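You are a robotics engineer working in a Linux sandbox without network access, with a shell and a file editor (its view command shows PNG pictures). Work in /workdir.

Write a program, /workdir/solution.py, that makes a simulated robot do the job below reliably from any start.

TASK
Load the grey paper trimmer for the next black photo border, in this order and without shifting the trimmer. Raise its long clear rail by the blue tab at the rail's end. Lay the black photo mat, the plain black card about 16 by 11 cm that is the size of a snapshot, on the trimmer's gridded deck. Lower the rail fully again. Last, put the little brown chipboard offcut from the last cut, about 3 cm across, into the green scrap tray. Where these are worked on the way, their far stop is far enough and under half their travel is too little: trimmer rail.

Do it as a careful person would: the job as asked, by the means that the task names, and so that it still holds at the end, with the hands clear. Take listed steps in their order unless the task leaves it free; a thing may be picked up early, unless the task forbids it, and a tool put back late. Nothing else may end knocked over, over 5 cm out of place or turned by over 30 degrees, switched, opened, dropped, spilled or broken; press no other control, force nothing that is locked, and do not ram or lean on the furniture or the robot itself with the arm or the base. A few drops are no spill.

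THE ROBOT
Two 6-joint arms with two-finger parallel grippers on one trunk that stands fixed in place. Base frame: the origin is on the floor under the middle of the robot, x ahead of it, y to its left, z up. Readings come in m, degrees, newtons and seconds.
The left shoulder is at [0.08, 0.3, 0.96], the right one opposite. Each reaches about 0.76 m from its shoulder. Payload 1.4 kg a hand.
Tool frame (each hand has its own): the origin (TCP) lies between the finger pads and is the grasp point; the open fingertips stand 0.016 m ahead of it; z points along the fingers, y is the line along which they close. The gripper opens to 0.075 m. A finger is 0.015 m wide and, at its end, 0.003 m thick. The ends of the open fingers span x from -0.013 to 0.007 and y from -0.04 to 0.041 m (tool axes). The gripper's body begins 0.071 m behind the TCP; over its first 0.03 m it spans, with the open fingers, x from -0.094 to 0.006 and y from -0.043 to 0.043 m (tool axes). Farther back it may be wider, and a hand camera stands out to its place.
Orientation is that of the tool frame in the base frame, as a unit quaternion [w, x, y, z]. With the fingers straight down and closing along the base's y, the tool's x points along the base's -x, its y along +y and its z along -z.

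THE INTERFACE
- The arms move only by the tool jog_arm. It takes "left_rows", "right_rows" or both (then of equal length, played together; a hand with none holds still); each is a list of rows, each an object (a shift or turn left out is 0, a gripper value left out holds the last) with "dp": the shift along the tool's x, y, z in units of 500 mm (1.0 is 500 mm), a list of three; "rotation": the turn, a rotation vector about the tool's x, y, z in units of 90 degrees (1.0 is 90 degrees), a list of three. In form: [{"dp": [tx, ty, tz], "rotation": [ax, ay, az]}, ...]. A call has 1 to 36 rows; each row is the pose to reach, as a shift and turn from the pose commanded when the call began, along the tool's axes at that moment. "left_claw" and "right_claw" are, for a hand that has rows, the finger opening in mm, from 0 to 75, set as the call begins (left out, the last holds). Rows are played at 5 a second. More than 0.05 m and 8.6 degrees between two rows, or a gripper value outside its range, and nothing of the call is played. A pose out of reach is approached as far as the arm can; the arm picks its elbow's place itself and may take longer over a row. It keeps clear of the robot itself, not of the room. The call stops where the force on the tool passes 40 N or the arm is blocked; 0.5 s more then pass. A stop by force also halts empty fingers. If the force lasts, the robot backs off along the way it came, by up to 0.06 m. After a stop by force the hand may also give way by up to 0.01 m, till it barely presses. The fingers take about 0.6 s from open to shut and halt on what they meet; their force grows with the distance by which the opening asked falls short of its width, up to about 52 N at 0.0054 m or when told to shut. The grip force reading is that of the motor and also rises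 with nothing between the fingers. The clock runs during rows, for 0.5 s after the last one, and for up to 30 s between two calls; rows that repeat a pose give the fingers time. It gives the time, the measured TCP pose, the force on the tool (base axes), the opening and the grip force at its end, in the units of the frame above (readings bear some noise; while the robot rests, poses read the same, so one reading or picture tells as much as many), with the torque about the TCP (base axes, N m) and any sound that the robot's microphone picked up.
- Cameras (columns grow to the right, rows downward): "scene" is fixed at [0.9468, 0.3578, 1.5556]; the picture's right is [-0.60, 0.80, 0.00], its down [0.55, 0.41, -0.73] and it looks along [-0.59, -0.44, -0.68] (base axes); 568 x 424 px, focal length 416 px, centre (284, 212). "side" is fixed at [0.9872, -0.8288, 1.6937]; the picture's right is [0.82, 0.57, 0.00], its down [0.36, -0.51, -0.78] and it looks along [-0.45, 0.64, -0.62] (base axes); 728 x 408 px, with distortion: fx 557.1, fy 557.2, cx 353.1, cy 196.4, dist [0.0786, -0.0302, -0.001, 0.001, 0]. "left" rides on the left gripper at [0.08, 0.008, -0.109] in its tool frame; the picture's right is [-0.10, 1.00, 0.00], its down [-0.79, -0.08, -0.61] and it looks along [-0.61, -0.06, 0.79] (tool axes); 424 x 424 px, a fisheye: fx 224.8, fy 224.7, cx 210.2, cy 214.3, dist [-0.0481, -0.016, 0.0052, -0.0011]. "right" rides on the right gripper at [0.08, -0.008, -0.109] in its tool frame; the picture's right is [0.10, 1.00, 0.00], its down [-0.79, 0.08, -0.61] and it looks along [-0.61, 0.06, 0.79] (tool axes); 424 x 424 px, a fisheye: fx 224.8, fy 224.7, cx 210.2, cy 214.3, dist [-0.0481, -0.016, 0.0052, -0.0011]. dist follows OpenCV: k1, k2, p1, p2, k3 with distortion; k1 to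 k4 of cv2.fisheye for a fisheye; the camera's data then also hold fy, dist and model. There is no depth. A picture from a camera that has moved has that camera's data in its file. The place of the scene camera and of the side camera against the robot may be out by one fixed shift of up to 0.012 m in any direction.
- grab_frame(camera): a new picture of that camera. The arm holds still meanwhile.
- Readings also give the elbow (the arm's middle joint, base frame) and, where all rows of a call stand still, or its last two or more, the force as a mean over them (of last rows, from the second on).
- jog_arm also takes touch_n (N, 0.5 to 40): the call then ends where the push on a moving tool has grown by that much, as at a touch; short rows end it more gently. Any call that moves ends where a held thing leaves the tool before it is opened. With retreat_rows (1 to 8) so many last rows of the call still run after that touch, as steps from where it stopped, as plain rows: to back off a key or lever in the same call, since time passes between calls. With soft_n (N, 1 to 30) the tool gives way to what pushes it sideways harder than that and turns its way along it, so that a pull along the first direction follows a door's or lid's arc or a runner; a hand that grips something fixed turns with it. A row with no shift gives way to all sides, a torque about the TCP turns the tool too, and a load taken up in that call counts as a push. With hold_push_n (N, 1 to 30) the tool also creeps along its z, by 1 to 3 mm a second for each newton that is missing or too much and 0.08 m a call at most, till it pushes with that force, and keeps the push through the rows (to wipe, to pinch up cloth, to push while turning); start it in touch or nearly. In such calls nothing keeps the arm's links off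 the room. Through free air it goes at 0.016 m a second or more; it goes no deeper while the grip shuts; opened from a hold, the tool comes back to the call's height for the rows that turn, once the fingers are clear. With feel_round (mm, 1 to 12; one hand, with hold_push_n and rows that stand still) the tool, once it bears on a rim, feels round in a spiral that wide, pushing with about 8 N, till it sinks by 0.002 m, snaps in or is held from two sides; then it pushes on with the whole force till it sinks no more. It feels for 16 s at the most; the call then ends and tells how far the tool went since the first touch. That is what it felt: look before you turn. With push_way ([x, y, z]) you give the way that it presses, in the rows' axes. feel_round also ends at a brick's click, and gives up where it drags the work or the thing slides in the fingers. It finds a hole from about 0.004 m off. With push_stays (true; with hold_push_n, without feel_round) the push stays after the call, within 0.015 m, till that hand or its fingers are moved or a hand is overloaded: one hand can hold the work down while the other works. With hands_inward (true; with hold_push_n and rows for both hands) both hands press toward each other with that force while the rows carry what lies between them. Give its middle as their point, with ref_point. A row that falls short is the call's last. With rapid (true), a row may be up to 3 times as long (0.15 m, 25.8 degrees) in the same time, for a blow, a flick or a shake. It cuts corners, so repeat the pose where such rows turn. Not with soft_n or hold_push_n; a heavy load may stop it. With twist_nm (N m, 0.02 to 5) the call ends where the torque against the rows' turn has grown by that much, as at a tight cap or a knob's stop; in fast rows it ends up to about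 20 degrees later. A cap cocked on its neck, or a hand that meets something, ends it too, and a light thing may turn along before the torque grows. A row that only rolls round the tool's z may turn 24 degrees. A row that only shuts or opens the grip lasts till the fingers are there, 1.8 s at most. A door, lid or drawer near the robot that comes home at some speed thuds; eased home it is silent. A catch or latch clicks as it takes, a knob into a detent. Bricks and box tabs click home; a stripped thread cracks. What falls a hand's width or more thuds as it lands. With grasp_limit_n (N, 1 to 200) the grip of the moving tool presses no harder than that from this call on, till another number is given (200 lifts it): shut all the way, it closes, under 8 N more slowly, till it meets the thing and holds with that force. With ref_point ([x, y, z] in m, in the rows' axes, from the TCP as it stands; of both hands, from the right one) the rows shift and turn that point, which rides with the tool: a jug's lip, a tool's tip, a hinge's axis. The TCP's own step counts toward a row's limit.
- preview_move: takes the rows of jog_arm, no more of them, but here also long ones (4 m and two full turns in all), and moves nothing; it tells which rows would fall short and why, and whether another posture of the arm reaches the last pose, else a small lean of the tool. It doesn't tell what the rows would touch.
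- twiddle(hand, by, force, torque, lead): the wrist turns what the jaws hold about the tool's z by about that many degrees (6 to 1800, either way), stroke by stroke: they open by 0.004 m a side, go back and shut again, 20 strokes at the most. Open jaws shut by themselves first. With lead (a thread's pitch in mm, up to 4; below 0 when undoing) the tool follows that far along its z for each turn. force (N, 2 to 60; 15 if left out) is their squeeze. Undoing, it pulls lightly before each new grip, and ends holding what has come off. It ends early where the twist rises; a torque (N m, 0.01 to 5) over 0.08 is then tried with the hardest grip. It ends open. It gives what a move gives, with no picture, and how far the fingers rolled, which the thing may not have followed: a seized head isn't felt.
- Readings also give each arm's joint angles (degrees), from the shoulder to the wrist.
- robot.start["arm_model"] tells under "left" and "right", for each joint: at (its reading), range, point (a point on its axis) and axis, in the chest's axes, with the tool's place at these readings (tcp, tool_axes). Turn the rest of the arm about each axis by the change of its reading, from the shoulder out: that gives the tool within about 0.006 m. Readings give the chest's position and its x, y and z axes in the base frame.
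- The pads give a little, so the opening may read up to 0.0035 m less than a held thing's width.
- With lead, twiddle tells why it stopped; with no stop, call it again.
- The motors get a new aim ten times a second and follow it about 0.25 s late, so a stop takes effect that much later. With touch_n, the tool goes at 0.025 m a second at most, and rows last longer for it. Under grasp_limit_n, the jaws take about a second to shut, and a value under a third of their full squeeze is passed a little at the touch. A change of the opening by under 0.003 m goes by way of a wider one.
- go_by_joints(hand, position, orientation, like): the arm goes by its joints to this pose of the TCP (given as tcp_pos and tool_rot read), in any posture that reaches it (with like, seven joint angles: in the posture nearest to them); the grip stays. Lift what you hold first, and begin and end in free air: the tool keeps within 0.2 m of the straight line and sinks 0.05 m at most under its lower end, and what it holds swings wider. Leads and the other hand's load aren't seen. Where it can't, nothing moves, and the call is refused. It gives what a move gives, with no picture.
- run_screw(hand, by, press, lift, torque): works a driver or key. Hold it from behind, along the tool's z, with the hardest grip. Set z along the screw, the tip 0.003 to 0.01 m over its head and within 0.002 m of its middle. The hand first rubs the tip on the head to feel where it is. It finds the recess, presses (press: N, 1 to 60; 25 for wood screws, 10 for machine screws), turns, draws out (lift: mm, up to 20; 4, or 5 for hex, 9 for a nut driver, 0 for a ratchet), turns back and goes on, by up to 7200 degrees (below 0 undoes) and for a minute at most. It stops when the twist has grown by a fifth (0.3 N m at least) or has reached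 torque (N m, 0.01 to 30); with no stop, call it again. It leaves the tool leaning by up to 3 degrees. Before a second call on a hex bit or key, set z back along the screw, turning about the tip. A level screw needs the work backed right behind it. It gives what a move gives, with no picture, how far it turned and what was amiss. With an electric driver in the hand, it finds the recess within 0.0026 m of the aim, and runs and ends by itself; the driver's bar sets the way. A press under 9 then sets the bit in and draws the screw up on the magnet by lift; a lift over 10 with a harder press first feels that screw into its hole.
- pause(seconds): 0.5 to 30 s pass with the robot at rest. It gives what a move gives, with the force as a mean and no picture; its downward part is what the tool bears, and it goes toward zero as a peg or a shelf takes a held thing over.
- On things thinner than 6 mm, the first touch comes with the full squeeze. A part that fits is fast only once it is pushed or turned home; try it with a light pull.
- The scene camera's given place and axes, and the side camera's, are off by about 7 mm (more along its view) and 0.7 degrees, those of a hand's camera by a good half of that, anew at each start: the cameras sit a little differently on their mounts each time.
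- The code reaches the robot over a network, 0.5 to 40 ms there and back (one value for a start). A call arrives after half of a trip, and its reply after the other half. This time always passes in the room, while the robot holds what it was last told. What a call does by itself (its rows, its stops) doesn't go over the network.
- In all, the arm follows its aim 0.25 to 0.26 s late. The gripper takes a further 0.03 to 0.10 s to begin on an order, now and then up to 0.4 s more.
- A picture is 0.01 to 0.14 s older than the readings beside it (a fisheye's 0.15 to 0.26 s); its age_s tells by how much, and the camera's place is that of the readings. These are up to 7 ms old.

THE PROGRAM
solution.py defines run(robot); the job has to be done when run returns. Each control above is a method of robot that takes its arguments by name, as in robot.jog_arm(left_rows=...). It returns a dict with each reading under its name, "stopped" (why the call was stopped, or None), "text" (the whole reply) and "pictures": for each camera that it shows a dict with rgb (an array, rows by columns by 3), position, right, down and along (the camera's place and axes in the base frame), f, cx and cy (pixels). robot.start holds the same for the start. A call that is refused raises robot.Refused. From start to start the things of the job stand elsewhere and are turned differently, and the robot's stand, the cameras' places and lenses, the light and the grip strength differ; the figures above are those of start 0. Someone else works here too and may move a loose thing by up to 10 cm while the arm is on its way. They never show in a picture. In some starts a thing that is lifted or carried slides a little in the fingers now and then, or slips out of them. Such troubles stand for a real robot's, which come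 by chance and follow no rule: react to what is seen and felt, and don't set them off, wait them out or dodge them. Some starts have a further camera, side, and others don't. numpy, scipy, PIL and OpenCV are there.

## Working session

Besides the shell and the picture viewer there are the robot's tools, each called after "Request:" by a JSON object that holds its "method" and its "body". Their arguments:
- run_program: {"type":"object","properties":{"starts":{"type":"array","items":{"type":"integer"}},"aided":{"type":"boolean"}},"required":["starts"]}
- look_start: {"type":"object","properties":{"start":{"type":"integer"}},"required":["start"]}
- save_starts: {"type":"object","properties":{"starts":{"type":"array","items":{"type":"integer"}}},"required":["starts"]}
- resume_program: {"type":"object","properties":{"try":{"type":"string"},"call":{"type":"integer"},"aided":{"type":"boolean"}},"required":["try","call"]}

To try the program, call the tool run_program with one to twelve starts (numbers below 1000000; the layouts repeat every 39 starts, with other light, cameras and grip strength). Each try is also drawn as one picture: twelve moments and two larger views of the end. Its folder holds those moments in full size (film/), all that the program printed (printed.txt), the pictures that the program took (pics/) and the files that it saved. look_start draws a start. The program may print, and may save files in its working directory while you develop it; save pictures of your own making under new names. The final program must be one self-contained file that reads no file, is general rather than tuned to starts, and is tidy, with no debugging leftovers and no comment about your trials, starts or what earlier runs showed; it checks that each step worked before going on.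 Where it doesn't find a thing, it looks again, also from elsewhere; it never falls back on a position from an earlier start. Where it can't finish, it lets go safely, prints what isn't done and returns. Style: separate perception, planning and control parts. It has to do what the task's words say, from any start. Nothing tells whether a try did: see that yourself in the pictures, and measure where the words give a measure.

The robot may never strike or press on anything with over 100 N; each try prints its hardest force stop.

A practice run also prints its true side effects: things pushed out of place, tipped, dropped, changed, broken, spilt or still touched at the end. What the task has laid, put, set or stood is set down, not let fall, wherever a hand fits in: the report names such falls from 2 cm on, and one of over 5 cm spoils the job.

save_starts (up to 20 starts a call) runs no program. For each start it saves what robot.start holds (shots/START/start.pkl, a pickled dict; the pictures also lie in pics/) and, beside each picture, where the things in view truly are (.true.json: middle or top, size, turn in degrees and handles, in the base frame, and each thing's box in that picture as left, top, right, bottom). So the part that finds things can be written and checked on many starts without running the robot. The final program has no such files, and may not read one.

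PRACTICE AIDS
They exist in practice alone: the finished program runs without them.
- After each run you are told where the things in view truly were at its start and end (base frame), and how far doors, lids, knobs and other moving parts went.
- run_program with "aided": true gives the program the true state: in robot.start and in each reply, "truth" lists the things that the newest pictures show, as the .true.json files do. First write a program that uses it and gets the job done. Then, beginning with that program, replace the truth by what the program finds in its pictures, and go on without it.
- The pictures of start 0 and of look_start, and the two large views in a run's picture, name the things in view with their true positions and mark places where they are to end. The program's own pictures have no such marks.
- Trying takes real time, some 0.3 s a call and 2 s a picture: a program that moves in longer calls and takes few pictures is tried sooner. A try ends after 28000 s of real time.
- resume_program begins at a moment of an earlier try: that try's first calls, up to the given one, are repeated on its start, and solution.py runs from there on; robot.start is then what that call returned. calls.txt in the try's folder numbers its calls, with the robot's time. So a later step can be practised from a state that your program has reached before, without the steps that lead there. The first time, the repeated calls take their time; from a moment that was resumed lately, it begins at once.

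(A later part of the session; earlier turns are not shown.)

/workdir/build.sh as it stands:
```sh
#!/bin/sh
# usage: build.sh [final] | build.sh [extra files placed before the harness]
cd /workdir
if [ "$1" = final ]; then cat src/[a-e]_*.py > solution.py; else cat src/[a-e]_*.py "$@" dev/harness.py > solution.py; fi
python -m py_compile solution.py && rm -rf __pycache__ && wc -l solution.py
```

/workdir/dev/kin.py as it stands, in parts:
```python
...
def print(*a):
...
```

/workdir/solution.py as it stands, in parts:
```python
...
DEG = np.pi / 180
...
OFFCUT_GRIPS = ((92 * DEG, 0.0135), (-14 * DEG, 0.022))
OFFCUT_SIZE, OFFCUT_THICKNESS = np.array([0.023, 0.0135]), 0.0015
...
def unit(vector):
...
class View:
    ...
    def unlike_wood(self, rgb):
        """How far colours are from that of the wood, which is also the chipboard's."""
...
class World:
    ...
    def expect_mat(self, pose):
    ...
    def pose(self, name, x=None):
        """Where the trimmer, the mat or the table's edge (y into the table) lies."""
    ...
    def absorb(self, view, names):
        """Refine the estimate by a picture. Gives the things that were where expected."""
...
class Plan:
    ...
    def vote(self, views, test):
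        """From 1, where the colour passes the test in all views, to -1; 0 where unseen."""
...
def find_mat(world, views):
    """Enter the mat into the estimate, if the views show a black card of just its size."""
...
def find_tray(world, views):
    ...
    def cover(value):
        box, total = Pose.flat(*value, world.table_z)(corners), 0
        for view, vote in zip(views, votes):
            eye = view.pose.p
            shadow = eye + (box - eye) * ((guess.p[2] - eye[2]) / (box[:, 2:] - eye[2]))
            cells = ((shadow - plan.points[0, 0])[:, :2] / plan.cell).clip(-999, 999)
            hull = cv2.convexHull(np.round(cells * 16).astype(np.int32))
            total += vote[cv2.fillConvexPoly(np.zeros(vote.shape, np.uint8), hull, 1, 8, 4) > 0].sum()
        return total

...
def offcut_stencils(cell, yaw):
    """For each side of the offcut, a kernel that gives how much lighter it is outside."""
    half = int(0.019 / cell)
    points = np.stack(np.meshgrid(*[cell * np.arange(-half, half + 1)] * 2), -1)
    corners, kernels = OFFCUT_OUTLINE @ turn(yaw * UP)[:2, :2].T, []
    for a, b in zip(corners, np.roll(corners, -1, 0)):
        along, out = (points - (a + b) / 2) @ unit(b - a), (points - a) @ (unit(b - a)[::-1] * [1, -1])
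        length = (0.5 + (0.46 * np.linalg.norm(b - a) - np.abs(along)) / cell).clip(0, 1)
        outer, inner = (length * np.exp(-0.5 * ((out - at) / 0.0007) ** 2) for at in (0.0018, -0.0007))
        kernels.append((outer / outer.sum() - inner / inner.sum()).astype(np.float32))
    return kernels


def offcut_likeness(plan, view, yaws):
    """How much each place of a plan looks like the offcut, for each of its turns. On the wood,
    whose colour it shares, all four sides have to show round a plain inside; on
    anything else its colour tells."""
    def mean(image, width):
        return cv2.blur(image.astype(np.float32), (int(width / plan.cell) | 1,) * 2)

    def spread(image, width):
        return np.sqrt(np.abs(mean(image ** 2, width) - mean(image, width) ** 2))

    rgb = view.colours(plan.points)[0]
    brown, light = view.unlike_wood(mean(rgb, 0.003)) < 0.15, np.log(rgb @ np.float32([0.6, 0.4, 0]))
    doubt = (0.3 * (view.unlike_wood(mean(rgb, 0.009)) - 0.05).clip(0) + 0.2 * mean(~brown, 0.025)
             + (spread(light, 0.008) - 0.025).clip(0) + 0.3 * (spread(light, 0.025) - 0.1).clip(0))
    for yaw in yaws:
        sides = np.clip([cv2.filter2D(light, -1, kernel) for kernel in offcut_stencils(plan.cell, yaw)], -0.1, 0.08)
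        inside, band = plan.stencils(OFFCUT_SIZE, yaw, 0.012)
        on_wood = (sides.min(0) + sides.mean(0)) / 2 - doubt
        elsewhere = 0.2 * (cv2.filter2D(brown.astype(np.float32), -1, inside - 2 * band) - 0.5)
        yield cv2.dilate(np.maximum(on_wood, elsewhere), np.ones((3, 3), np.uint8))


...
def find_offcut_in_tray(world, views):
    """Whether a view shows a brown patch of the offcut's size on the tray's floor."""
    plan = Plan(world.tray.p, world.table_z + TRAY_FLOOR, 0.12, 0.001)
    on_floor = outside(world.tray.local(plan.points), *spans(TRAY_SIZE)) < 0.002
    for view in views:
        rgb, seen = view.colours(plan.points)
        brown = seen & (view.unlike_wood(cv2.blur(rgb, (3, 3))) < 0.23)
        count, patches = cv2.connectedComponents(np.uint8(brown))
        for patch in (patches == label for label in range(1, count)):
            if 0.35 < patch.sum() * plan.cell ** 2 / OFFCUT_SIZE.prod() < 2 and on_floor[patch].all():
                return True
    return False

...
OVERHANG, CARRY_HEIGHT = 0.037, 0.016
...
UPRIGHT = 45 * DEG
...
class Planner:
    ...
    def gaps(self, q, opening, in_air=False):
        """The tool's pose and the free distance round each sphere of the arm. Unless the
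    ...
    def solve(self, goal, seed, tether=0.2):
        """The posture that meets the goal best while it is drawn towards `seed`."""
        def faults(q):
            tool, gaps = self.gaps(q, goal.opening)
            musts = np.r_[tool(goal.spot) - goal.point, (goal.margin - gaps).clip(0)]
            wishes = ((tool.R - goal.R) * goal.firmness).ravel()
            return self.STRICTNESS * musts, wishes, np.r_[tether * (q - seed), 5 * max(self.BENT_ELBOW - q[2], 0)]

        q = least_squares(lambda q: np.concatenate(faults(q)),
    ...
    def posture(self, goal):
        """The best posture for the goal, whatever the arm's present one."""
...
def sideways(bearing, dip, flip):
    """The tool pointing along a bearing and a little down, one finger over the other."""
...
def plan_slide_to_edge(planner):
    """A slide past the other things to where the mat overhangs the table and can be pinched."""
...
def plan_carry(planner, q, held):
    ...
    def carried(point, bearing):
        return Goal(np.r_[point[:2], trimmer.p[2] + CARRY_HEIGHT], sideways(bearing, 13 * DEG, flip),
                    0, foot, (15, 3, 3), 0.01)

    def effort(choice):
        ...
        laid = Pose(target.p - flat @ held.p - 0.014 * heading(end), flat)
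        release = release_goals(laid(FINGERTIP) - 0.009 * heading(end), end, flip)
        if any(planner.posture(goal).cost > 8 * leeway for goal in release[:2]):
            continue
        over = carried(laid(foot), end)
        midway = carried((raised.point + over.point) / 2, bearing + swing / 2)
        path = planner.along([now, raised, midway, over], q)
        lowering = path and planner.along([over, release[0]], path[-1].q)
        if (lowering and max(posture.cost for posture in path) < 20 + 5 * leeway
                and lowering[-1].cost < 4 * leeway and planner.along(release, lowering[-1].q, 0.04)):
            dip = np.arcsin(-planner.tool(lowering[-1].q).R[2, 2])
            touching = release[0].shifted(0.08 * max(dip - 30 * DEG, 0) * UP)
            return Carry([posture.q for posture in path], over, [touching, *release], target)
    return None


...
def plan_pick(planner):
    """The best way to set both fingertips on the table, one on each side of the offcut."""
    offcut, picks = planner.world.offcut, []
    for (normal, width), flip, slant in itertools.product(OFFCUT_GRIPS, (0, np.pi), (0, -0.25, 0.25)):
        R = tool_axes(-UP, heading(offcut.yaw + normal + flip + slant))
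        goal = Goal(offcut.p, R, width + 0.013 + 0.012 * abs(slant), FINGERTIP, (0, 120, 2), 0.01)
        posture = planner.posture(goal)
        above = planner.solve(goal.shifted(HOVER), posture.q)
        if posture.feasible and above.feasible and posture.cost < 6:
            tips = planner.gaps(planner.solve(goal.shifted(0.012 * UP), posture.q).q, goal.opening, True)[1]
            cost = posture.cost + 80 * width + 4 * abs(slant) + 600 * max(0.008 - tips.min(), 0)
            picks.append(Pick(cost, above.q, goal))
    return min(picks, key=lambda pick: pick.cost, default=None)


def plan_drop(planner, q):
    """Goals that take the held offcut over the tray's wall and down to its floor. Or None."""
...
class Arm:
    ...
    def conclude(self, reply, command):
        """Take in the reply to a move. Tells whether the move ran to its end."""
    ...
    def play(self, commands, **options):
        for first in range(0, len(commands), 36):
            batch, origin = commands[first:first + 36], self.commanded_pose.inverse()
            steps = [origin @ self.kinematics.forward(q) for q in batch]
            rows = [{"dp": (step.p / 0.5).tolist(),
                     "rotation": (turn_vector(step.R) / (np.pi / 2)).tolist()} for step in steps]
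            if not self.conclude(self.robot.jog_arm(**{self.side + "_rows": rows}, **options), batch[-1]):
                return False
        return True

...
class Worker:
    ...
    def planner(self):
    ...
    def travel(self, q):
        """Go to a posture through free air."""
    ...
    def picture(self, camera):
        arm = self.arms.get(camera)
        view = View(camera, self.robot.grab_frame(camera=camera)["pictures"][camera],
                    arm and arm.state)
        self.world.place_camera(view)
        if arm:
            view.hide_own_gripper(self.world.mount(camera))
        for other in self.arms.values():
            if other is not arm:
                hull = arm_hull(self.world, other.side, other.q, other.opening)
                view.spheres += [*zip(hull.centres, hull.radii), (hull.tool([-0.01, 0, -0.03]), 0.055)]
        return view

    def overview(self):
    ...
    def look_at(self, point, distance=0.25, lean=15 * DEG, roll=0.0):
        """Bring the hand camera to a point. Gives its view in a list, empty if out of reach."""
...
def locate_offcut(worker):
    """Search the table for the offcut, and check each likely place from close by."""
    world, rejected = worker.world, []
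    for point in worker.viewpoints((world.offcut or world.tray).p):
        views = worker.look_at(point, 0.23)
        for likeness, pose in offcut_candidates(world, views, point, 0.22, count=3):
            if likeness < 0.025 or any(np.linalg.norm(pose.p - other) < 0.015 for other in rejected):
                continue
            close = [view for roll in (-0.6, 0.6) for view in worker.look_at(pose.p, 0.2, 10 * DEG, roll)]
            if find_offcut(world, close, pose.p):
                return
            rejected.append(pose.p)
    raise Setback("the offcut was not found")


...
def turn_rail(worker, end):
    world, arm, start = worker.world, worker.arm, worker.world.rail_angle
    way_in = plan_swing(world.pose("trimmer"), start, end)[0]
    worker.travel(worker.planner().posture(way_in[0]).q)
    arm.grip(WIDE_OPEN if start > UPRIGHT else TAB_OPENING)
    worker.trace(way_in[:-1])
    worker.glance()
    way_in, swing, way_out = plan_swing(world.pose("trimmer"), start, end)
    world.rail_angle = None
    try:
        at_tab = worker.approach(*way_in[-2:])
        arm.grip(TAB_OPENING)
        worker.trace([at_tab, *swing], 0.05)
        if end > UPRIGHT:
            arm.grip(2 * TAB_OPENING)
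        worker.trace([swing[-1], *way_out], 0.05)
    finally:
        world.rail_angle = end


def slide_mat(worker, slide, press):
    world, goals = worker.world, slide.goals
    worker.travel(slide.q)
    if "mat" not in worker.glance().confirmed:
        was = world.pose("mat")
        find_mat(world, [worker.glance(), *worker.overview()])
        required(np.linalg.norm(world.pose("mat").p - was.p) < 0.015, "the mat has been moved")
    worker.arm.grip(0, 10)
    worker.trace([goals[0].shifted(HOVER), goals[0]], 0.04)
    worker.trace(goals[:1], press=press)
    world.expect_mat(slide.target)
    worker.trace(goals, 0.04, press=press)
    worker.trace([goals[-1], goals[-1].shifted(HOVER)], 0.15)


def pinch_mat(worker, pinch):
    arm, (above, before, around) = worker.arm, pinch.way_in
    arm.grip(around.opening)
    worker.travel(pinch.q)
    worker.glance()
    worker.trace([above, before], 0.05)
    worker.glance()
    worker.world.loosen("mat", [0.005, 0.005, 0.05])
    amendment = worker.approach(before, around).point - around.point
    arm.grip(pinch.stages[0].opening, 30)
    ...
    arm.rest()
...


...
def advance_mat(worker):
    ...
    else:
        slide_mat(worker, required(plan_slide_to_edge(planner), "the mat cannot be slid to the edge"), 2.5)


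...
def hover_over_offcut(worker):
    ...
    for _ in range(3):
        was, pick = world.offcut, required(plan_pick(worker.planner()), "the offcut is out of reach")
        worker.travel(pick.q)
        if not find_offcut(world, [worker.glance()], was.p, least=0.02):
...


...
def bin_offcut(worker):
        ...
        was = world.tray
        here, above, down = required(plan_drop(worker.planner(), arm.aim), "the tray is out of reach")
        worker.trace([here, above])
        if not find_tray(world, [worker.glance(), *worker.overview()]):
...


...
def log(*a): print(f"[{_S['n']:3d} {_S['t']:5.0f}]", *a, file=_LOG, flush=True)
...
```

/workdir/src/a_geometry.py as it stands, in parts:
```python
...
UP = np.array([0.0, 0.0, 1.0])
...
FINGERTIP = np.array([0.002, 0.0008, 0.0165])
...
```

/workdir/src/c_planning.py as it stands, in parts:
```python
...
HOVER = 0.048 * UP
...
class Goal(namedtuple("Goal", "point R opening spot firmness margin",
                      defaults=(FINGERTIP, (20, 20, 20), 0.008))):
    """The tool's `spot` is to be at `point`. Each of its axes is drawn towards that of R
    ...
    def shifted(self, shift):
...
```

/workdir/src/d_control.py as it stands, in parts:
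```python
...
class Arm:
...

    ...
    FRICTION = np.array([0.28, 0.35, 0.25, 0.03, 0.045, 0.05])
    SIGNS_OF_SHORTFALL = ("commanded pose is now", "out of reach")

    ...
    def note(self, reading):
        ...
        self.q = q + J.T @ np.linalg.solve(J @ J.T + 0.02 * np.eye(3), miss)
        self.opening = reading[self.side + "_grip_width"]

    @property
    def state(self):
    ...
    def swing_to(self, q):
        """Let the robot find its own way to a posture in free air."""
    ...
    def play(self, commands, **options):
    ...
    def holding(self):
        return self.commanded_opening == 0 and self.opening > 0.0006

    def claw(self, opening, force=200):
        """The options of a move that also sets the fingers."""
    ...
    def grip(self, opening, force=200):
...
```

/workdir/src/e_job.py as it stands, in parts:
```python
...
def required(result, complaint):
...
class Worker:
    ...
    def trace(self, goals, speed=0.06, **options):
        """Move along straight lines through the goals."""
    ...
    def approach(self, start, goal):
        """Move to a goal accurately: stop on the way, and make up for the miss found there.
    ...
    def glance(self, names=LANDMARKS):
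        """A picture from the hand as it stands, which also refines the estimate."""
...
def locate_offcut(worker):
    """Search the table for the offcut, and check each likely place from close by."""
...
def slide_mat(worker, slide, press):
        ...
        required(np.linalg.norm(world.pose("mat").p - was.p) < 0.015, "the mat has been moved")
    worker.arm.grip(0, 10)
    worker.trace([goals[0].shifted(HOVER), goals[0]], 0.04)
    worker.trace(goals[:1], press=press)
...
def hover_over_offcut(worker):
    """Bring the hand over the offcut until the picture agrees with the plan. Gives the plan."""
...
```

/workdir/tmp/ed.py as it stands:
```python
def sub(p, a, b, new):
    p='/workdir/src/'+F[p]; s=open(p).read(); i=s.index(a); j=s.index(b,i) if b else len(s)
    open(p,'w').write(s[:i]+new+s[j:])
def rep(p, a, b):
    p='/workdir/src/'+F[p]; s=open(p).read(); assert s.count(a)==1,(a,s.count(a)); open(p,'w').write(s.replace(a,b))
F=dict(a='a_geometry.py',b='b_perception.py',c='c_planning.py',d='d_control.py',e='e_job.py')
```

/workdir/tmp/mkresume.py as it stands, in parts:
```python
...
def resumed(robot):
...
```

Request:
{"method": "resume_program", "body": {"try": "032_start1", "call": 116, "aided": true}}

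```text
start 1: the program ran to its end; ended at 341 s after 21 calls; force stops 0; side effects: none; picture: runs/033_start1/film.png
truly, at the start (base frame, m): trimmer rail middle [0.56, -0.037, 0.774], turned to -0.0 degrees (shut 0.0, open 100.0); black photo mat middle [0.382, 0.198, 0.762], its own corners [[0.287, 0.219, 0.76], [0.396, 0.102, 0.76], [0.477, 0.177, 0.76], [0.368, 0.294, 0.76]], 100% lying open; trimmer deck top [0.528, 0.009, 0.771], turned -45.0 degrees; chipboard offcut middle [0.324, 0.291, 0.761], turned -91.0 degrees; green scrap tray middle [0.536, 0.392, 0.775], turned -139.0 degrees; beach snapshot middle [0.247, 0.361, 0.762], its own corners [[0.157, 0.372, 0.76], [0.271, 0.272, 0.76], [0.338, 0.349, 0.76], [0.224, 0.449, 0.761]], 100% lying open; hills snapshot middle [0.392, 0.463, 0.762], its own corners [[0.304, 0.485, 0.76], [0.405, 0.373, 0.76], [0.481, 0.441, 0.76], [0.38, 0.554, 0.76]], 100% lying open; swing-out ruler middle [0.461, 0.098, 0.768], turned to 0.0 degrees (shut 0.0, open 90.0); rubber brayer middle [0.353, 0.601, 0.772], turned -42.0 degrees; fern card middle [0.685, 0.331, 0.763], its own corners [[0.635, 0.291, 0.76], [0.708, 0.272, 0.763], [0.735, 0.37, 0.762], [0.662, 0.39, 0.76]], 100% lying open; journal card middle [0.477, 0.598, 0.761], its own corners [[0.415, 0.585, 0.76], [0.471, 0.534, 0.76], [0.54, 0.61, 0.76], [0.483, 0.661, 0.76]], 100% lying open; width stop middle [0.654, 0.117, 0.779], slid to 0.0 (shut 0.0, open 0.09); paper trimmer middle [0.528, 0.015, 0.77], turned -45.0 degrees; narrow black mat middle [0.562, 0.583, 0.761], its own corners [[0.48, 0.516, 0.76], [0.501, 0.497, 0.76], [0.644, 0.65, 0.76], [0.623, 0.67, 0.76]], 100% lying open; rubber roller middle [0.403, 0.658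, 0.776], turned to -0.1 degrees (shut 0.0, open 360.0); black feather die-cut middle [0.758, 0.334, 0.763], turned -25.0 degrees
truly, at the end (base frame, m): trimmer rail middle [0.56, -0.037, 0.774], turned to 0.1 degrees (shut 0.0, open 100.0); black photo mat middle [0.527, 0.007, 0.772], its own corners [[0.539, 0.103, 0.773], [0.433, -0.016, 0.769], [0.515, -0.089, 0.77], [0.621, 0.03, 0.774]], 100% lying open; trimmer deck top [0.528, 0.009, 0.771], turned -45.0 degrees; chipboard offcut middle [0.527, 0.386, 0.775], turned 108.0 degrees; green scrap tray middle [0.538, 0.392, 0.775], turned -139.0 degrees; hills snapshot middle [0.392, 0.463, 0.762], its own corners [[0.304, 0.485, 0.76], [0.405, 0.373, 0.76], [0.481, 0.441, 0.76], [0.38, 0.554, 0.76]], 100% lying open; fern card middle [0.685, 0.331, 0.763], its own corners [[0.635, 0.291, 0.76], [0.708, 0.272, 0.763], [0.735, 0.37, 0.762], [0.662, 0.39, 0.76]], 100% lying open; narrow black mat middle [0.562, 0.583, 0.761], its own corners [[0.48, 0.516, 0.76], [0.501, 0.497, 0.76], [0.644, 0.65, 0.76], [0.623, 0.67, 0.76]], 100% lying open; journal card middle [0.477, 0.598, 0.761], its own corners [[0.415, 0.585, 0.76], [0.471, 0.534, 0.76], [0.54, 0.61, 0.76], [0.483, 0.661, 0.76]], 100% lying open; rubber brayer middle [0.353, 0.601, 0.772], turned -42.0 degrees; beach snapshot middle [0.247, 0.361, 0.762], its own corners [[0.157, 0.372, 0.76], [0.271, 0.272, 0.76], [0.338, 0.349, 0.76], [0.224, 0.449, 0.761]], 100% lying open; black feather die-cut middle [0.758, 0.334, 0.763], turned -25.0 degrees; rubber roller middle [0.403, 0.658, 0.776], turned to -0.1 degrees (shut 0.0, open 360.0); black compass die-cut middle [0.791, 0.343, 0.763], turned -48.0 degrees; swing-out ruler middle [0.461, 0.097,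 0.768], turned to 0.0 degrees (shut 0.0, open 90.0); black wheel die-cut middle [0.805, 0.376, 0.763], turned -45.0 degrees
truly, parts that move: trimmer rail turns from 0 (shut) to 100 (open) degrees: -0 at the start, -0 to 99.3 on the way, 0.1 at the end; swing-out ruler turns from 0 (shut) to 90 (open) degrees: 0 at the start, 0 to 0 on the way, 0 at the end; width stop slides from 0 (shut) to 90 (open) mm: 0 at the start, 0 to 0 on the way, 0 at the end; rubber roller turns from 0 (shut) to 360 (open) degrees: -0.1 at the start, -0.1 to -0.1 on the way, -0.1 at the end
0.0004 56.9
0.0004 56.8
0.0004 56.6
0.0004 57.0
0.0004 {'centre': [0.321, 0.284, 0.814], 'yaw': 91.0, 'tilt': 89}
0.0004 {'centre': [0.534, 0.389, 0.775], 'yaw': 104.0, 'tilt': 89}
0.0103 {'centre': [0.534, 0.388, 0.775], 'yaw': 167.0, 'tilt': 113}
0.0104 {'centre': [0.527, 0.386, 0.775], 'yaw': 108.0, 'tilt': 90}
True
```

```bash
cd /workdir/tmp && cat > b1.py <<'E'
def run(robot):
    w=resumed(robot); W=w.world; arm=w.arm; arm.commanded_opening=0
    def s(): r=_S['last']; print(r['left_grip_width'],r['left_grip_force'])
    for f in (10,12,7):
        arm.play([arm.command]*6,**arm.claw(0,f)); s()
    tool=W.tool(arm.state); g=Goal(tool(FINGERTIP),tool.R,0.0)
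    arm.grip(0.02); w.trace([g,g.shifted(HOVER)],0.05)
    for f in (10,7,30,200):
        arm.grip(0.026); arm.grip(0,f); s()
E
python mkresume.py 032_start1 116 b1.py
```

```text
1871 solution.py
```

Request:
{"method": "resume_program", "body": {"try": "032_start1", "call": 116, "aided": true}}

```text
start 1: the program ran to its end; ended at 337 s after 13 calls; force stops 0; side effects: none; picture: runs/034_start1/film.png
truly, at the start (base frame, m): trimmer rail middle [0.56, -0.037, 0.774], turned to -0.0 degrees (shut 0.0, open 100.0); black photo mat middle [0.382, 0.198, 0.762], its own corners [[0.287, 0.219, 0.76], [0.396, 0.102, 0.76], [0.477, 0.177, 0.76], [0.368, 0.294, 0.76]], 100% lying open; trimmer deck top [0.528, 0.009, 0.771], turned -45.0 degrees; chipboard offcut middle [0.324, 0.291, 0.761], turned -91.0 degrees; green scrap tray middle [0.536, 0.392, 0.775], turned -139.0 degrees; beach snapshot middle [0.247, 0.361, 0.762], its own corners [[0.157, 0.372, 0.76], [0.271, 0.272, 0.76], [0.338, 0.349, 0.76], [0.224, 0.449, 0.761]], 100% lying open; hills snapshot middle [0.392, 0.463, 0.762], its own corners [[0.304, 0.485, 0.76], [0.405, 0.373, 0.76], [0.481, 0.441, 0.76], [0.38, 0.554, 0.76]], 100% lying open; swing-out ruler middle [0.461, 0.098, 0.768], turned to 0.0 degrees (shut 0.0, open 90.0); rubber brayer middle [0.353, 0.601, 0.772], turned -42.0 degrees; fern card middle [0.685, 0.331, 0.763], its own corners [[0.635, 0.291, 0.76], [0.708, 0.272, 0.763], [0.735, 0.37, 0.762], [0.662, 0.39, 0.76]], 100% lying open; journal card middle [0.477, 0.598, 0.761], its own corners [[0.415, 0.585, 0.76], [0.471, 0.534, 0.76], [0.54, 0.61, 0.76], [0.483, 0.661, 0.76]], 100% lying open; width stop middle [0.654, 0.117, 0.779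], slid to 0.0 (shut 0.0, open 0.09); paper trimmer middle [0.528, 0.015, 0.77], turned -45.0 degrees; narrow black mat middle [0.562, 0.583, 0.761], its own corners [[0.48, 0.516, 0.76], [0.501, 0.497, 0.76], [0.644, 0.65, 0.76], [0.623, 0.67, 0.76]], 100% lying open; rubber roller middle [0.403, 0.658, 0.776], turned to -0.1 degrees (shut 0.0, open 360.0); black feather die-cut middle [0.758, 0.334, 0.763], turned -25.0 degrees
truly, at the end (base frame, m): trimmer rail middle [0.56, -0.037, 0.774], turned to 0.1 degrees (shut 0.0, open 100.0); black photo mat middle [0.527, 0.007, 0.772], its own corners [[0.539, 0.103, 0.773], [0.433, -0.016, 0.769], [0.515, -0.089, 0.77], [0.621, 0.03, 0.774]], 100% lying open; trimmer deck top [0.528, 0.009, 0.771], turned -45.0 degrees; chipboard offcut middle [0.326, 0.284, 0.771], turned 95.0 degrees; green scrap tray middle [0.536, 0.392, 0.775], turned -139.0 degrees; beach snapshot middle [0.247, 0.361, 0.762], its own corners [[0.157, 0.372, 0.76], [0.271, 0.272, 0.76], [0.338, 0.349, 0.76], [0.224, 0.449, 0.761]], 100% lying open; hills snapshot middle [0.392, 0.463, 0.762], its own corners [[0.304, 0.485, 0.76], [0.405, 0.373, 0.76], [0.481, 0.441, 0.76], [0.38, 0.554, 0.76]], 100% lying open; swing-out ruler middle [0.461, 0.097, 0.768], turned to 0.0 degrees (shut 0.0, open 90.0); rubber brayer middle [0.353, 0.601, 0.772], turned -42.0 degrees; journal card middle [0.477, 0.598, 0.761], its own corners [[0.415, 0.585, 0.76], [0.471, 0.534, 0.76], [0.54, 0.61, 0.76], [0.483, 0.661, 0.76]], 100% lying open; paper trimmer middle [0.528, 0.015, 0.77], turned -45.0 degrees; fern card middle [0.685, 0.331, 0.763], its own corners [[0.635, 0.291, 0.76], [0.708, 0.272, 0.763], [0.735, 0.37, 0.762], [0.662, 0.39, 0.76]], 100%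 lying open; width stop middle [0.654, 0.117, 0.779], slid to 0.0 (shut 0.0, open 0.09); rubber roller middle [0.403, 0.658, 0.776], turned to -0.1 degrees (shut 0.0, open 360.0); narrow black mat middle [0.562, 0.583, 0.761], its own corners [[0.48, 0.516, 0.76], [0.501, 0.497, 0.76], [0.644, 0.65, 0.76], [0.623, 0.67, 0.76]], 100% lying open; black feather die-cut middle [0.758, 0.334, 0.763], turned -25.0 degrees
truly, parts that move: trimmer rail turns from 0 (shut) to 100 (open) degrees: -0 at the start, -0 to 0.1 on the way, 0.1 at the end; swing-out ruler turns from 0 (shut) to 90 (open) degrees: 0 at the start, 0 to 0 on the way, 0 at the end; width stop slides from 0 (shut) to 90 (open) mm: 0 at the start, 0 to 0 on the way, 0 at the end; rubber roller turns from 0 (shut) to 360 (open) degrees: -0.1 at the start, -0.1 to -0.1 on the way, -0.1 at the end
0.0004 56.9
0.0004 56.8
0.0004 56.6
0.0 3.4
0.0 32.2
0.0002 0.1
0.0 42.0
```

```bash
cd /workdir/tmp && python - <<'E'
from ed import *
rep('d','''        self.opening = reading[self.side + "_grip_width"]
''','''        self.opening = reading[self.side + "_grip_width"]
        self.squeeze = reading[self.side + "_grip_force"]
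''')
rep('d','''        return self.commanded_opening == 0 and self.opening > 0.0006''','''        thickness = self.opening + self.squeeze / self.PAD_STIFFNESS
        return self.commanded_opening == 0 and thickness > 0.0008''')
rep('d','''    SIGNS_OF_SHORTFALL =''','''    PAD_STIFFNESS = 70000
    SIGNS_OF_SHORTFALL =''')
E
cat > b1.py <<'E'
def run(robot):
    w=resumed(robot); W=w.world; arm=w.arm; arm.swing_to(arm.q)
    for f in (5,5,4,4,6,6,10,10,5,5,10,10):
        try:
            locate_offcut(w); pick = hover_over_offcut(w)
        except Setback as e: print(e); break
        arm.grip(pick.goal.opening)
        goal = pick.goal._replace(point=W.offcut.p)
        goal = w.approach(goal.shifted(HOVER), goal)
        w.trace([goal], press=1.5)
        t=_S['t']; arm.grip(0, f); o=[f,round(_S['t']-t,1),arm.opening,arm.squeeze]
        w.trace([goal, goal.shifted(HOVER)], 0.05); w.glance(); o+=[arm.opening,arm.squeeze,*_S['truth'].get('chipboard offcut').values()]
        print(*o)
        w.trace([goal.shifted(HOVER), goal.shifted(0.003*UP)], 0.05); arm.grip(0.026); w.trace([goal, goal.shifted(HOVER)], 0.05)
E
python mkresume.py 032_start1 111 b1.py
```

```text
1879 solution.py
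```

Request:
{"method": "resume_program", "body": {"try": "032_start1", "call": 111, "aided": true}}

```text
start 1: the program ran to its end; ended at 857 s after 228 calls; force stops 0; side effects: none; picture: runs/035_start1/film.png
truly, at the start (base frame, m): trimmer rail middle [0.56, -0.037, 0.774], turned to -0.0 degrees (shut 0.0, open 100.0); black photo mat middle [0.382, 0.198, 0.762], its own corners [[0.287, 0.219, 0.76], [0.396, 0.102, 0.76], [0.477, 0.177, 0.76], [0.368, 0.294, 0.76]], 100% lying open; trimmer deck top [0.528, 0.009, 0.771], turned -45.0 degrees; chipboard offcut middle [0.324, 0.291, 0.761], turned -91.0 degrees; green scrap tray middle [0.536, 0.392, 0.775], turned -139.0 degrees; beach snapshot middle [0.247, 0.361, 0.762], its own corners [[0.157, 0.372, 0.76], [0.271, 0.272, 0.76], [0.338, 0.349, 0.76], [0.224, 0.449, 0.761]], 100% lying open; hills snapshot middle [0.392, 0.463, 0.762], its own corners [[0.304, 0.485, 0.76], [0.405, 0.373, 0.76], [0.481, 0.441, 0.76], [0.38, 0.554, 0.76]], 100% lying open; swing-out ruler middle [0.461, 0.098, 0.768], turned to 0.0 degrees (shut 0.0, open 90.0); rubber brayer middle [0.353, 0.601, 0.772], turned -42.0 degrees; fern card middle [0.685, 0.331, 0.763], its own corners [[0.635, 0.291, 0.76], [0.708, 0.272, 0.763], [0.735, 0.37, 0.762], [0.662, 0.39, 0.76]], 100% lying open; journal card middle [0.477, 0.598, 0.761], its own corners [[0.415, 0.585, 0.76], [0.471, 0.534, 0.76], [0.54, 0.61, 0.76], [0.483, 0.661, 0.76]], 100% lying open; width stop middle [0.654, 0.117, 0.779], slid to 0.0 (shut 0.0, open 0.09); paper trimmer middle [0.528, 0.015, 0.77], turned -45.0 degrees; narrow black mat middle [0.562, 0.583, 0.761], its own corners [[0.48, 0.516, 0.76], [0.501, 0.497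, 0.76], [0.644, 0.65, 0.76], [0.623, 0.67, 0.76]], 100% lying open; rubber roller middle [0.403, 0.658, 0.776], turned to -0.1 degrees (shut 0.0, open 360.0); black feather die-cut middle [0.758, 0.334, 0.763], turned -25.0 degrees
truly, at the end (base frame, m): trimmer rail middle [0.56, -0.037, 0.774], turned to 0.1 degrees (shut 0.0, open 100.0); black photo mat middle [0.527, 0.007, 0.772], its own corners [[0.539, 0.103, 0.773], [0.433, -0.016, 0.769], [0.515, -0.089, 0.77], [0.621, 0.03, 0.774]], 100% lying open; trimmer deck top [0.528, 0.009, 0.771], turned -45.0 degrees; chipboard offcut middle [0.323, 0.297, 0.767], turned -76.0 degrees; green scrap tray middle [0.536, 0.392, 0.775], turned -139.0 degrees; beach snapshot middle [0.259, 0.365, 0.762], its own corners [[0.168, 0.371, 0.76], [0.288, 0.278, 0.76], [0.351, 0.359, 0.76], [0.23, 0.452, 0.761]], 100% lying open; hills snapshot middle [0.392, 0.463, 0.762], its own corners [[0.304, 0.485, 0.76], [0.405, 0.373, 0.76], [0.481, 0.441, 0.76], [0.38, 0.554, 0.76]], 100% lying open; swing-out ruler middle [0.461, 0.097, 0.768], turned to 0.0 degrees (shut 0.0, open 90.0); rubber brayer middle [0.353, 0.601, 0.772], turned -42.0 degrees; journal card middle [0.477, 0.598, 0.761], its own corners [[0.415, 0.585, 0.76], [0.471, 0.534, 0.76], [0.54, 0.61, 0.76], [0.483, 0.661, 0.76]], 100% lying open; rubber roller middle [0.403, 0.658, 0.776], turned to -0.1 degrees (shut 0.0, open 360.0); paper trimmer middle [0.528, 0.015, 0.77], turned -45.0 degrees; fern card middle [0.685, 0.331, 0.763], its own corners [[0.635, 0.291, 0.76], [0.708, 0.272, 0.763], [0.735, 0.37, 0.762], [0.662, 0.39, 0.76]], 100% lying open; narrow black mat middle [0.562, 0.583, 0.761], its own corners [[0.48, 0.516, 0.76], [0.501, 0.497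, 0.76], [0.644, 0.65, 0.76], [0.623, 0.67, 0.76]], 100% lying open; width stop middle [0.654, 0.117, 0.779], slid to 0.0 (shut 0.0, open 0.09); black feather die-cut middle [0.758, 0.334, 0.763], turned -25.0 degrees
truly, parts that move: trimmer rail turns from 0 (shut) to 100 (open) degrees: -0 at the start, -0 to 99.3 on the way, 0.1 at the end; swing-out ruler turns from 0 (shut) to 90 (open) degrees: 0 at the start, 0 to 0 on the way, 0 at the end; width stop slides from 0 (shut) to 90 (open) mm: 0 at the start, 0 to 0 on the way, 0 at the end; rubber roller turns from 0 (shut) to 360 (open) degrees: -0.1 at the start, -0.1 to -0.1 on the way, -0.1 at the end
5 2.5 0.013 6.3 0.013 6.3 [0.323, 0.293, 0.809] -86.0 2
5 2.5 0.0128 6.9 0.0128 7.4 [0.324, 0.293, 0.809] -86.0 0
4 2.7 0.013 6.6 0.013 6.8 [0.325, 0.293, 0.81] -83.0 0
4 2.7 0.013 6.8 0.013 7.0 [0.325, 0.293, 0.809] -83.0 0
6 2.6 0.013 6.7 0.013 6.2 [0.324, 0.293, 0.809] -80.0 0
6 2.5 0.0126 6.3 0.0126 6.5 [0.322, 0.3, 0.809] -79.0 0
10 2.5 0.0127 7.9 0.0127 7.1 [0.321, 0.303, 0.809] -76.0 2
10 2.6 0.0128 9.5 0.0128 9.2 [0.32, 0.302, 0.809] -71.0 0
5 2.7 0.0128 6.3 0.0128 5.6 [0.32, 0.306, 0.809] -74.0 0
5 2.7 0.013 6.8 0.013 6.2 [0.319, 0.306, 0.809] -74.0 0
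10 3.1 0.0 15.6 0.0 15.8 [0.321, 0.308, 0.761] -81.0 0
10 3.1 0.0004 29.3 0.0004 29.0 [0.323, 0.297, 0.816] -76.0 90
```

```bash
cd /workdir/tmp && python - <<'E'
from ed import *
rep('d','''        thickness = self.opening + self.squeeze / self.PAD_STIFFNESS
        return self.commanded_opening == 0 and thickness > 0.0008''','''        return self.commanded_opening == 0 and self.opening > 0.00015 and self.squeeze > 2''')
rep('d','''    PAD_STIFFNESS = 70000
''','')
rep('e','''    arm.grip(0, 10)
    required(arm.holding, "the fingers missed the offcut")''','''    arm.grip(0, 5)
    required(arm.holding, "the fingers missed the offcut")''')
E
cd ..; awk 'length>100{print FILENAME":"FNR": "length}' src/*.py | paste -sd' '; sed -n 322,338p src/b_perception.py
```

```text
src/b_perception.py:511: 102 src/b_perception.py:548: 103 src/b_perception.py:550: 103 src/b_perception.py:566: 101 src/b_perception.py:570: 116 src/b_perception.py:611: 102 src/c_planning.py:146: 114 src/c_planning.py:404: 101 src/c_planning.py:427: 101 src/c_planning.py:440: 102 src/c_planning.py:446: 108 src/d_control.py:64: 106 src/e_job.py:89: 103 src/e_job.py:187: 101 src/e_job.py:189: 106 src/e_job.py:297: 107 src/e_job.py:308: 101 src/e_job.py:338: 102
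    def project(self, x, millimetre_step=None):
        camera, pixels = self.world.camera(self.view, x), []
        for name, edges in self.bodies.items():
            points = edges.points
            if millimetre_step:
                points = points + 0.001 * getattr(edges, millimetre_step)
            if name == "fingers":
                points = self.world.mount(self.view.name, x).local(points)
            else:
                points = camera.local(self.world.pose(name, x)(points))
            pixels.append(self.view.pixels(points))
        return np.concatenate(pixels)

    def best(self):
        variance = ((self.jacobian @ self.world.covariance) * self.jacobian).sum(1)
        seeds = [self.world.x] + (self.likely_seeds() if np.percentile(variance, 85) > 9 else [])
        return max(map(self.refine, seeds), key=lambda fit: fit.score)
```

```bash
cd /workdir; for r in runs/032_* runs/020_* runs/019_* runs/018_*; do echo -n "${r#runs/}: "; awk '/turn_rail>trace/{f=1;next} f&&/absorb/{printf "%s ", $(NF-3)$(NF-4); f=0} /travel|approach/{f=0}' $r/log.txt | sed -e 's/\[//g' -e 's/->//g'; echo -n " | ";  awk '/slide_mat>travel/{f=1;next} f&&/absorb/{printf "%s ", $(NF-3)$(NF-4); f=0}' $r/log.txt | sed -e 's/\[//g' -e 's/->//g'; echo; done; grep -h -A1 "turn_rail>trace" runs/032_*/log.txt | grep absorb | cut -c1-80
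```

```text
032_start0: te f  | -0.1tmef 
032_start1: tef f  | tmef 
032_start41: tef f  | 0.2 
032_start50: tef f  | tmef 
032_start54: tef f  | tmef 
032_start8: tef f  | -0.tmef 
020_start0: te  | tmef 
020_start1: tef  | 0.1tmef -0.3tmef -0.tmf 0. tmf tmf tmf -0.tmef tmf tmf tmf 
020_start15: te f  | tmef 
020_start8: -0.5tef f tef tef  | -0.tmef 
019_start1: tef  | tmef 
019_start11: tef  | 0.3 
019_start15: tef  | tmef -0.3tmf tmf tmf -0.1tmf tmf 
019_start8: tef  | -0.1tmef 
018_start15: te f  | tmef tmf -0.2tmf -0.2tmf 
018_start21: tef f  | tmef 
018_start6: tef f  | tmef 
018_start8: tef f f f f  | -0.2tmef 
[ 28    61]    absorb left tmef -> te [-0.2 -0.3 -0.2]
[ 85   228]    absorb left tmef -> f [-0. -0.  0.]
[ 28    60]    absorb left tmef -> tef [-0.3  0.2  0.3]
[ 86   221]    absorb left tmef -> f [-0. -0.  0.]
[ 28    60]    absorb left tmef -> tef [-0.2  0.1 -0.4]
[ 85   235]    absorb left tmef -> f [-0. -0. -0.]
[ 28    62]    absorb left tmef -> tef [-0.7 -0.6 -0.5]
[ 85   214]    absorb left tmef -> f [-0. -0. -0.]
[ 28    58]    absorb left tmef -> tef [-0.3 -0.5  0.9]
[ 84   278]    absorb left tmef -> f [-0. -0.  0.]
[ 28    60]    absorb left tmef -> tef [-0.4  0.1 -0.1]
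[ 83   213]    absorb left tmef -> f [-0. -0.  0.]
```

```bash
cd /workdir/tmp && python - <<'E'
from ed import *
rep('b','''            total += vote[cv2.fillConvexPoly(np.zeros(vote.shape, np.uint8), hull, 1, 8, 4) > 0].sum()''',
'''            covered = cv2.fillConvexPoly(np.zeros(vote.shape, np.uint8), hull, 1, shift=4)
            total += vote[covered > 0].sum()''')
rep('b','''    for a, b in zip(corners, np.roll(corners, -1, 0)):
        along, out = (points - (a + b) / 2) @ unit(b - a), (points - a) @ (unit(b - a)[::-1] * [1, -1])
        length = (0.5 + (0.46 * np.linalg.norm(b - a) - np.abs(along)) / cell).clip(0, 1)
        outer, inner = (length * np.exp(-0.5 * ((out - at) / 0.0007) ** 2) for at in (0.0018, -0.0007))
''','''    for a, b in zip(corners, np.roll(corners, -1, 0)):
        along = (points - (a + b) / 2) @ unit(b - a)
        out = (points - a) @ (unit(b - a)[::-1] * [1, -1])
        length = (0.5 + (0.46 * np.linalg.norm(b - a) - np.abs(along)) / cell).clip(0, 1)
        outer, inner = (length * np.exp(-0.5 * ((out - at) / 0.0007) ** 2)
                        for at in (0.0018, -0.0007))
''')
rep('b','''    brown, light = view.unlike_wood(mean(rgb, 0.003)) < 0.15, np.log(rgb @ np.float32([0.6, 0.4, 0]))
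''','''    brown = view.unlike_wood(mean(rgb, 0.003)) < 0.15
    light = np.log(rgb @ np.float32([0.6, 0.4, 0]))
''')
rep('b','''        sides = np.clip([cv2.filter2D(light, -1, kernel) for kernel in offcut_stencils(plan.cell, yaw)], -0.1, 0.08)
''','''        kernels = offcut_stencils(plan.cell, yaw)
        sides = np.clip([cv2.filter2D(light, -1, kernel) for kernel in kernels], -0.1, 0.08)
''')
rep('b','''            if 0.35 < patch.sum() * plan.cell ** 2 / OFFCUT_SIZE.prod() < 2 and on_floor[patch].all():
''','''            area = patch.sum() * plan.cell ** 2
            if 0.35 < area / OFFCUT_SIZE.prod() < 2 and on_floor[patch].all():
''')
rep('c','''            return self.STRICTNESS * musts, wishes, np.r_[tether * (q - seed), 5 * max(self.BENT_ELBOW - q[2], 0)]
''','''            comforts = np.r_[tether * (q - seed), 5 * max(self.BENT_ELBOW - q[2], 0)]
            return self.STRICTNESS * musts, wishes, comforts
''')
rep('c','''        return Goal(np.r_[point[:2], trimmer.p[2] + CARRY_HEIGHT], sideways(bearing, 13 * DEG, flip),
                    0, foot, (15, 3, 3), 0.01)
''','''        return Goal(np.r_[point[:2], trimmer.p[2] + CARRY_HEIGHT],
                    sideways(bearing, 13 * DEG, flip), 0, foot, (15, 3, 3), 0.01)
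''')
rep('c','''        if (lowering and max(posture.cost for posture in path) < 20 + 5 * leeway
                and lowering[-1].cost < 4 * leeway and planner.along(release, lowering[-1].q, 0.04)):
''','''        if (lowering and lowering[-1].cost < 4 * leeway
                and max(posture.cost for posture in path) < 20 + 5 * leeway
                and planner.along(release, lowering[-1].q, 0.04)):
''')
rep('c','''    for (normal, width), flip, slant in itertools.product(OFFCUT_GRIPS, (0, np.pi), (0, -0.25, 0.25)):
''','''    choices = itertools.product(OFFCUT_GRIPS, (0, np.pi), (0, -0.25, 0.25))
    for (normal, width), flip, slant in choices:
''')
rep('c','''            tips = planner.gaps(planner.solve(goal.shifted(0.012 * UP), posture.q).q, goal.opening, True)[1]
            cost = posture.cost + 80 * width + 4 * abs(slant) + 600 * max(0.008 - tips.min(), 0)
''','''            nearly_down = planner.solve(goal.shifted(0.012 * UP), posture.q)
            room = planner.gaps(nearly_down.q, goal.opening, in_air=True)[1].min()
            cost = posture.cost + 80 * width + 4 * abs(slant) + 600 * max(0.008 - room, 0)
''')
rep('d','''            if not self.conclude(self.robot.jog_arm(**{self.side + "_rows": rows}, **options), batch[-1]):
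''','''            reply = self.robot.jog_arm(**{self.side + "_rows": rows}, **options)
            if not self.conclude(reply, batch[-1]):
''')
rep('e','''                view.spheres += [*zip(hull.centres, hull.radii), (hull.tool([-0.01, 0, -0.03]), 0.055)]
''','''                round_fingers = hull.tool([-0.01, 0, -0.03]), 0.055
                view.spheres += [*zip(hull.centres, hull.radii), round_fingers]
''')
rep('e','''            if likeness < 0.025 or any(np.linalg.norm(pose.p - other) < 0.015 for other in rejected):
                continue
            close = [view for roll in (-0.6, 0.6) for view in worker.look_at(pose.p, 0.2, 10 * DEG, roll)]
''','''            if likeness < 0.025 or any(np.linalg.norm(pose.p - spot) < 0.015 for spot in rejected):
                continue
            close = [view for roll in (-0.6, 0.6)
                     for view in worker.look_at(pose.p, 0.2, 10 * DEG, roll)]
''')
rep('e','''        slide_mat(worker, required(plan_slide_to_edge(planner), "the mat cannot be slid to the edge"), 2.5)
''','''        slide = required(plan_slide_to_edge(planner), "the mat cannot be slid to the table's edge")
        slide_mat(worker, slide, 2.5)
''')
rep('e','''        was, pick = world.offcut, required(plan_pick(worker.planner()), "the offcut is out of reach")
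''','''        was = world.offcut
        pick = required(plan_pick(worker.planner()), "the offcut is out of reach")
''')
rep('e','''        here, above, down = required(plan_drop(worker.planner(), arm.aim), "the tray is out of reach")
''','''        drop = plan_drop(worker.planner(), arm.aim)
        here, above, down = required(drop, "the tray is out of reach")
''')
sub('e','def slide_mat','def pinch_mat','''def check_mat_unmoved(worker):
    world, was = worker.world, worker.world.pose("mat")
    if "mat" not in worker.glance().confirmed:
        find_mat(world, [worker.glance(), *worker.overview()])
        required(np.linalg.norm(world.pose("mat").p - was.p) < 0.015, "the mat has been moved")


def slide_mat(worker, slide, press):
    goals = slide.goals
    worker.travel(slide.q)
    check_mat_unmoved(worker)
    worker.arm.grip(0, 10)
    worker.trace([goals[0].shifted(HOVER), goals[0]], 0.04)
    worker.trace(goals[:1], press=press)
    check_mat_unmoved(worker)
    worker.world.expect_mat(slide.target)
    worker.trace(goals, 0.04, press=press)
    worker.trace([goals[-1], goals[-1].shifted(HOVER)], 0.15)


''')
rep('e','''    worker.trace(way_in[:-1])
    worker.glance()
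''','''    worker.trace(way_in[:-1])
    if start < UPRIGHT and "trimmer" not in worker.glance().confirmed:
        unmoved = any(world.absorb(view, ["trimmer"]) for view in worker.overview())
        required(unmoved, "the trimmer has been moved")
''')
E
cd ..; awk 'length>100{print FILENAME":"FNR": "length}' src/*.py; ./build.sh; python -c "import ast;ast.parse(open('solution.py').read())"
```

```text
1875 solution.py
```

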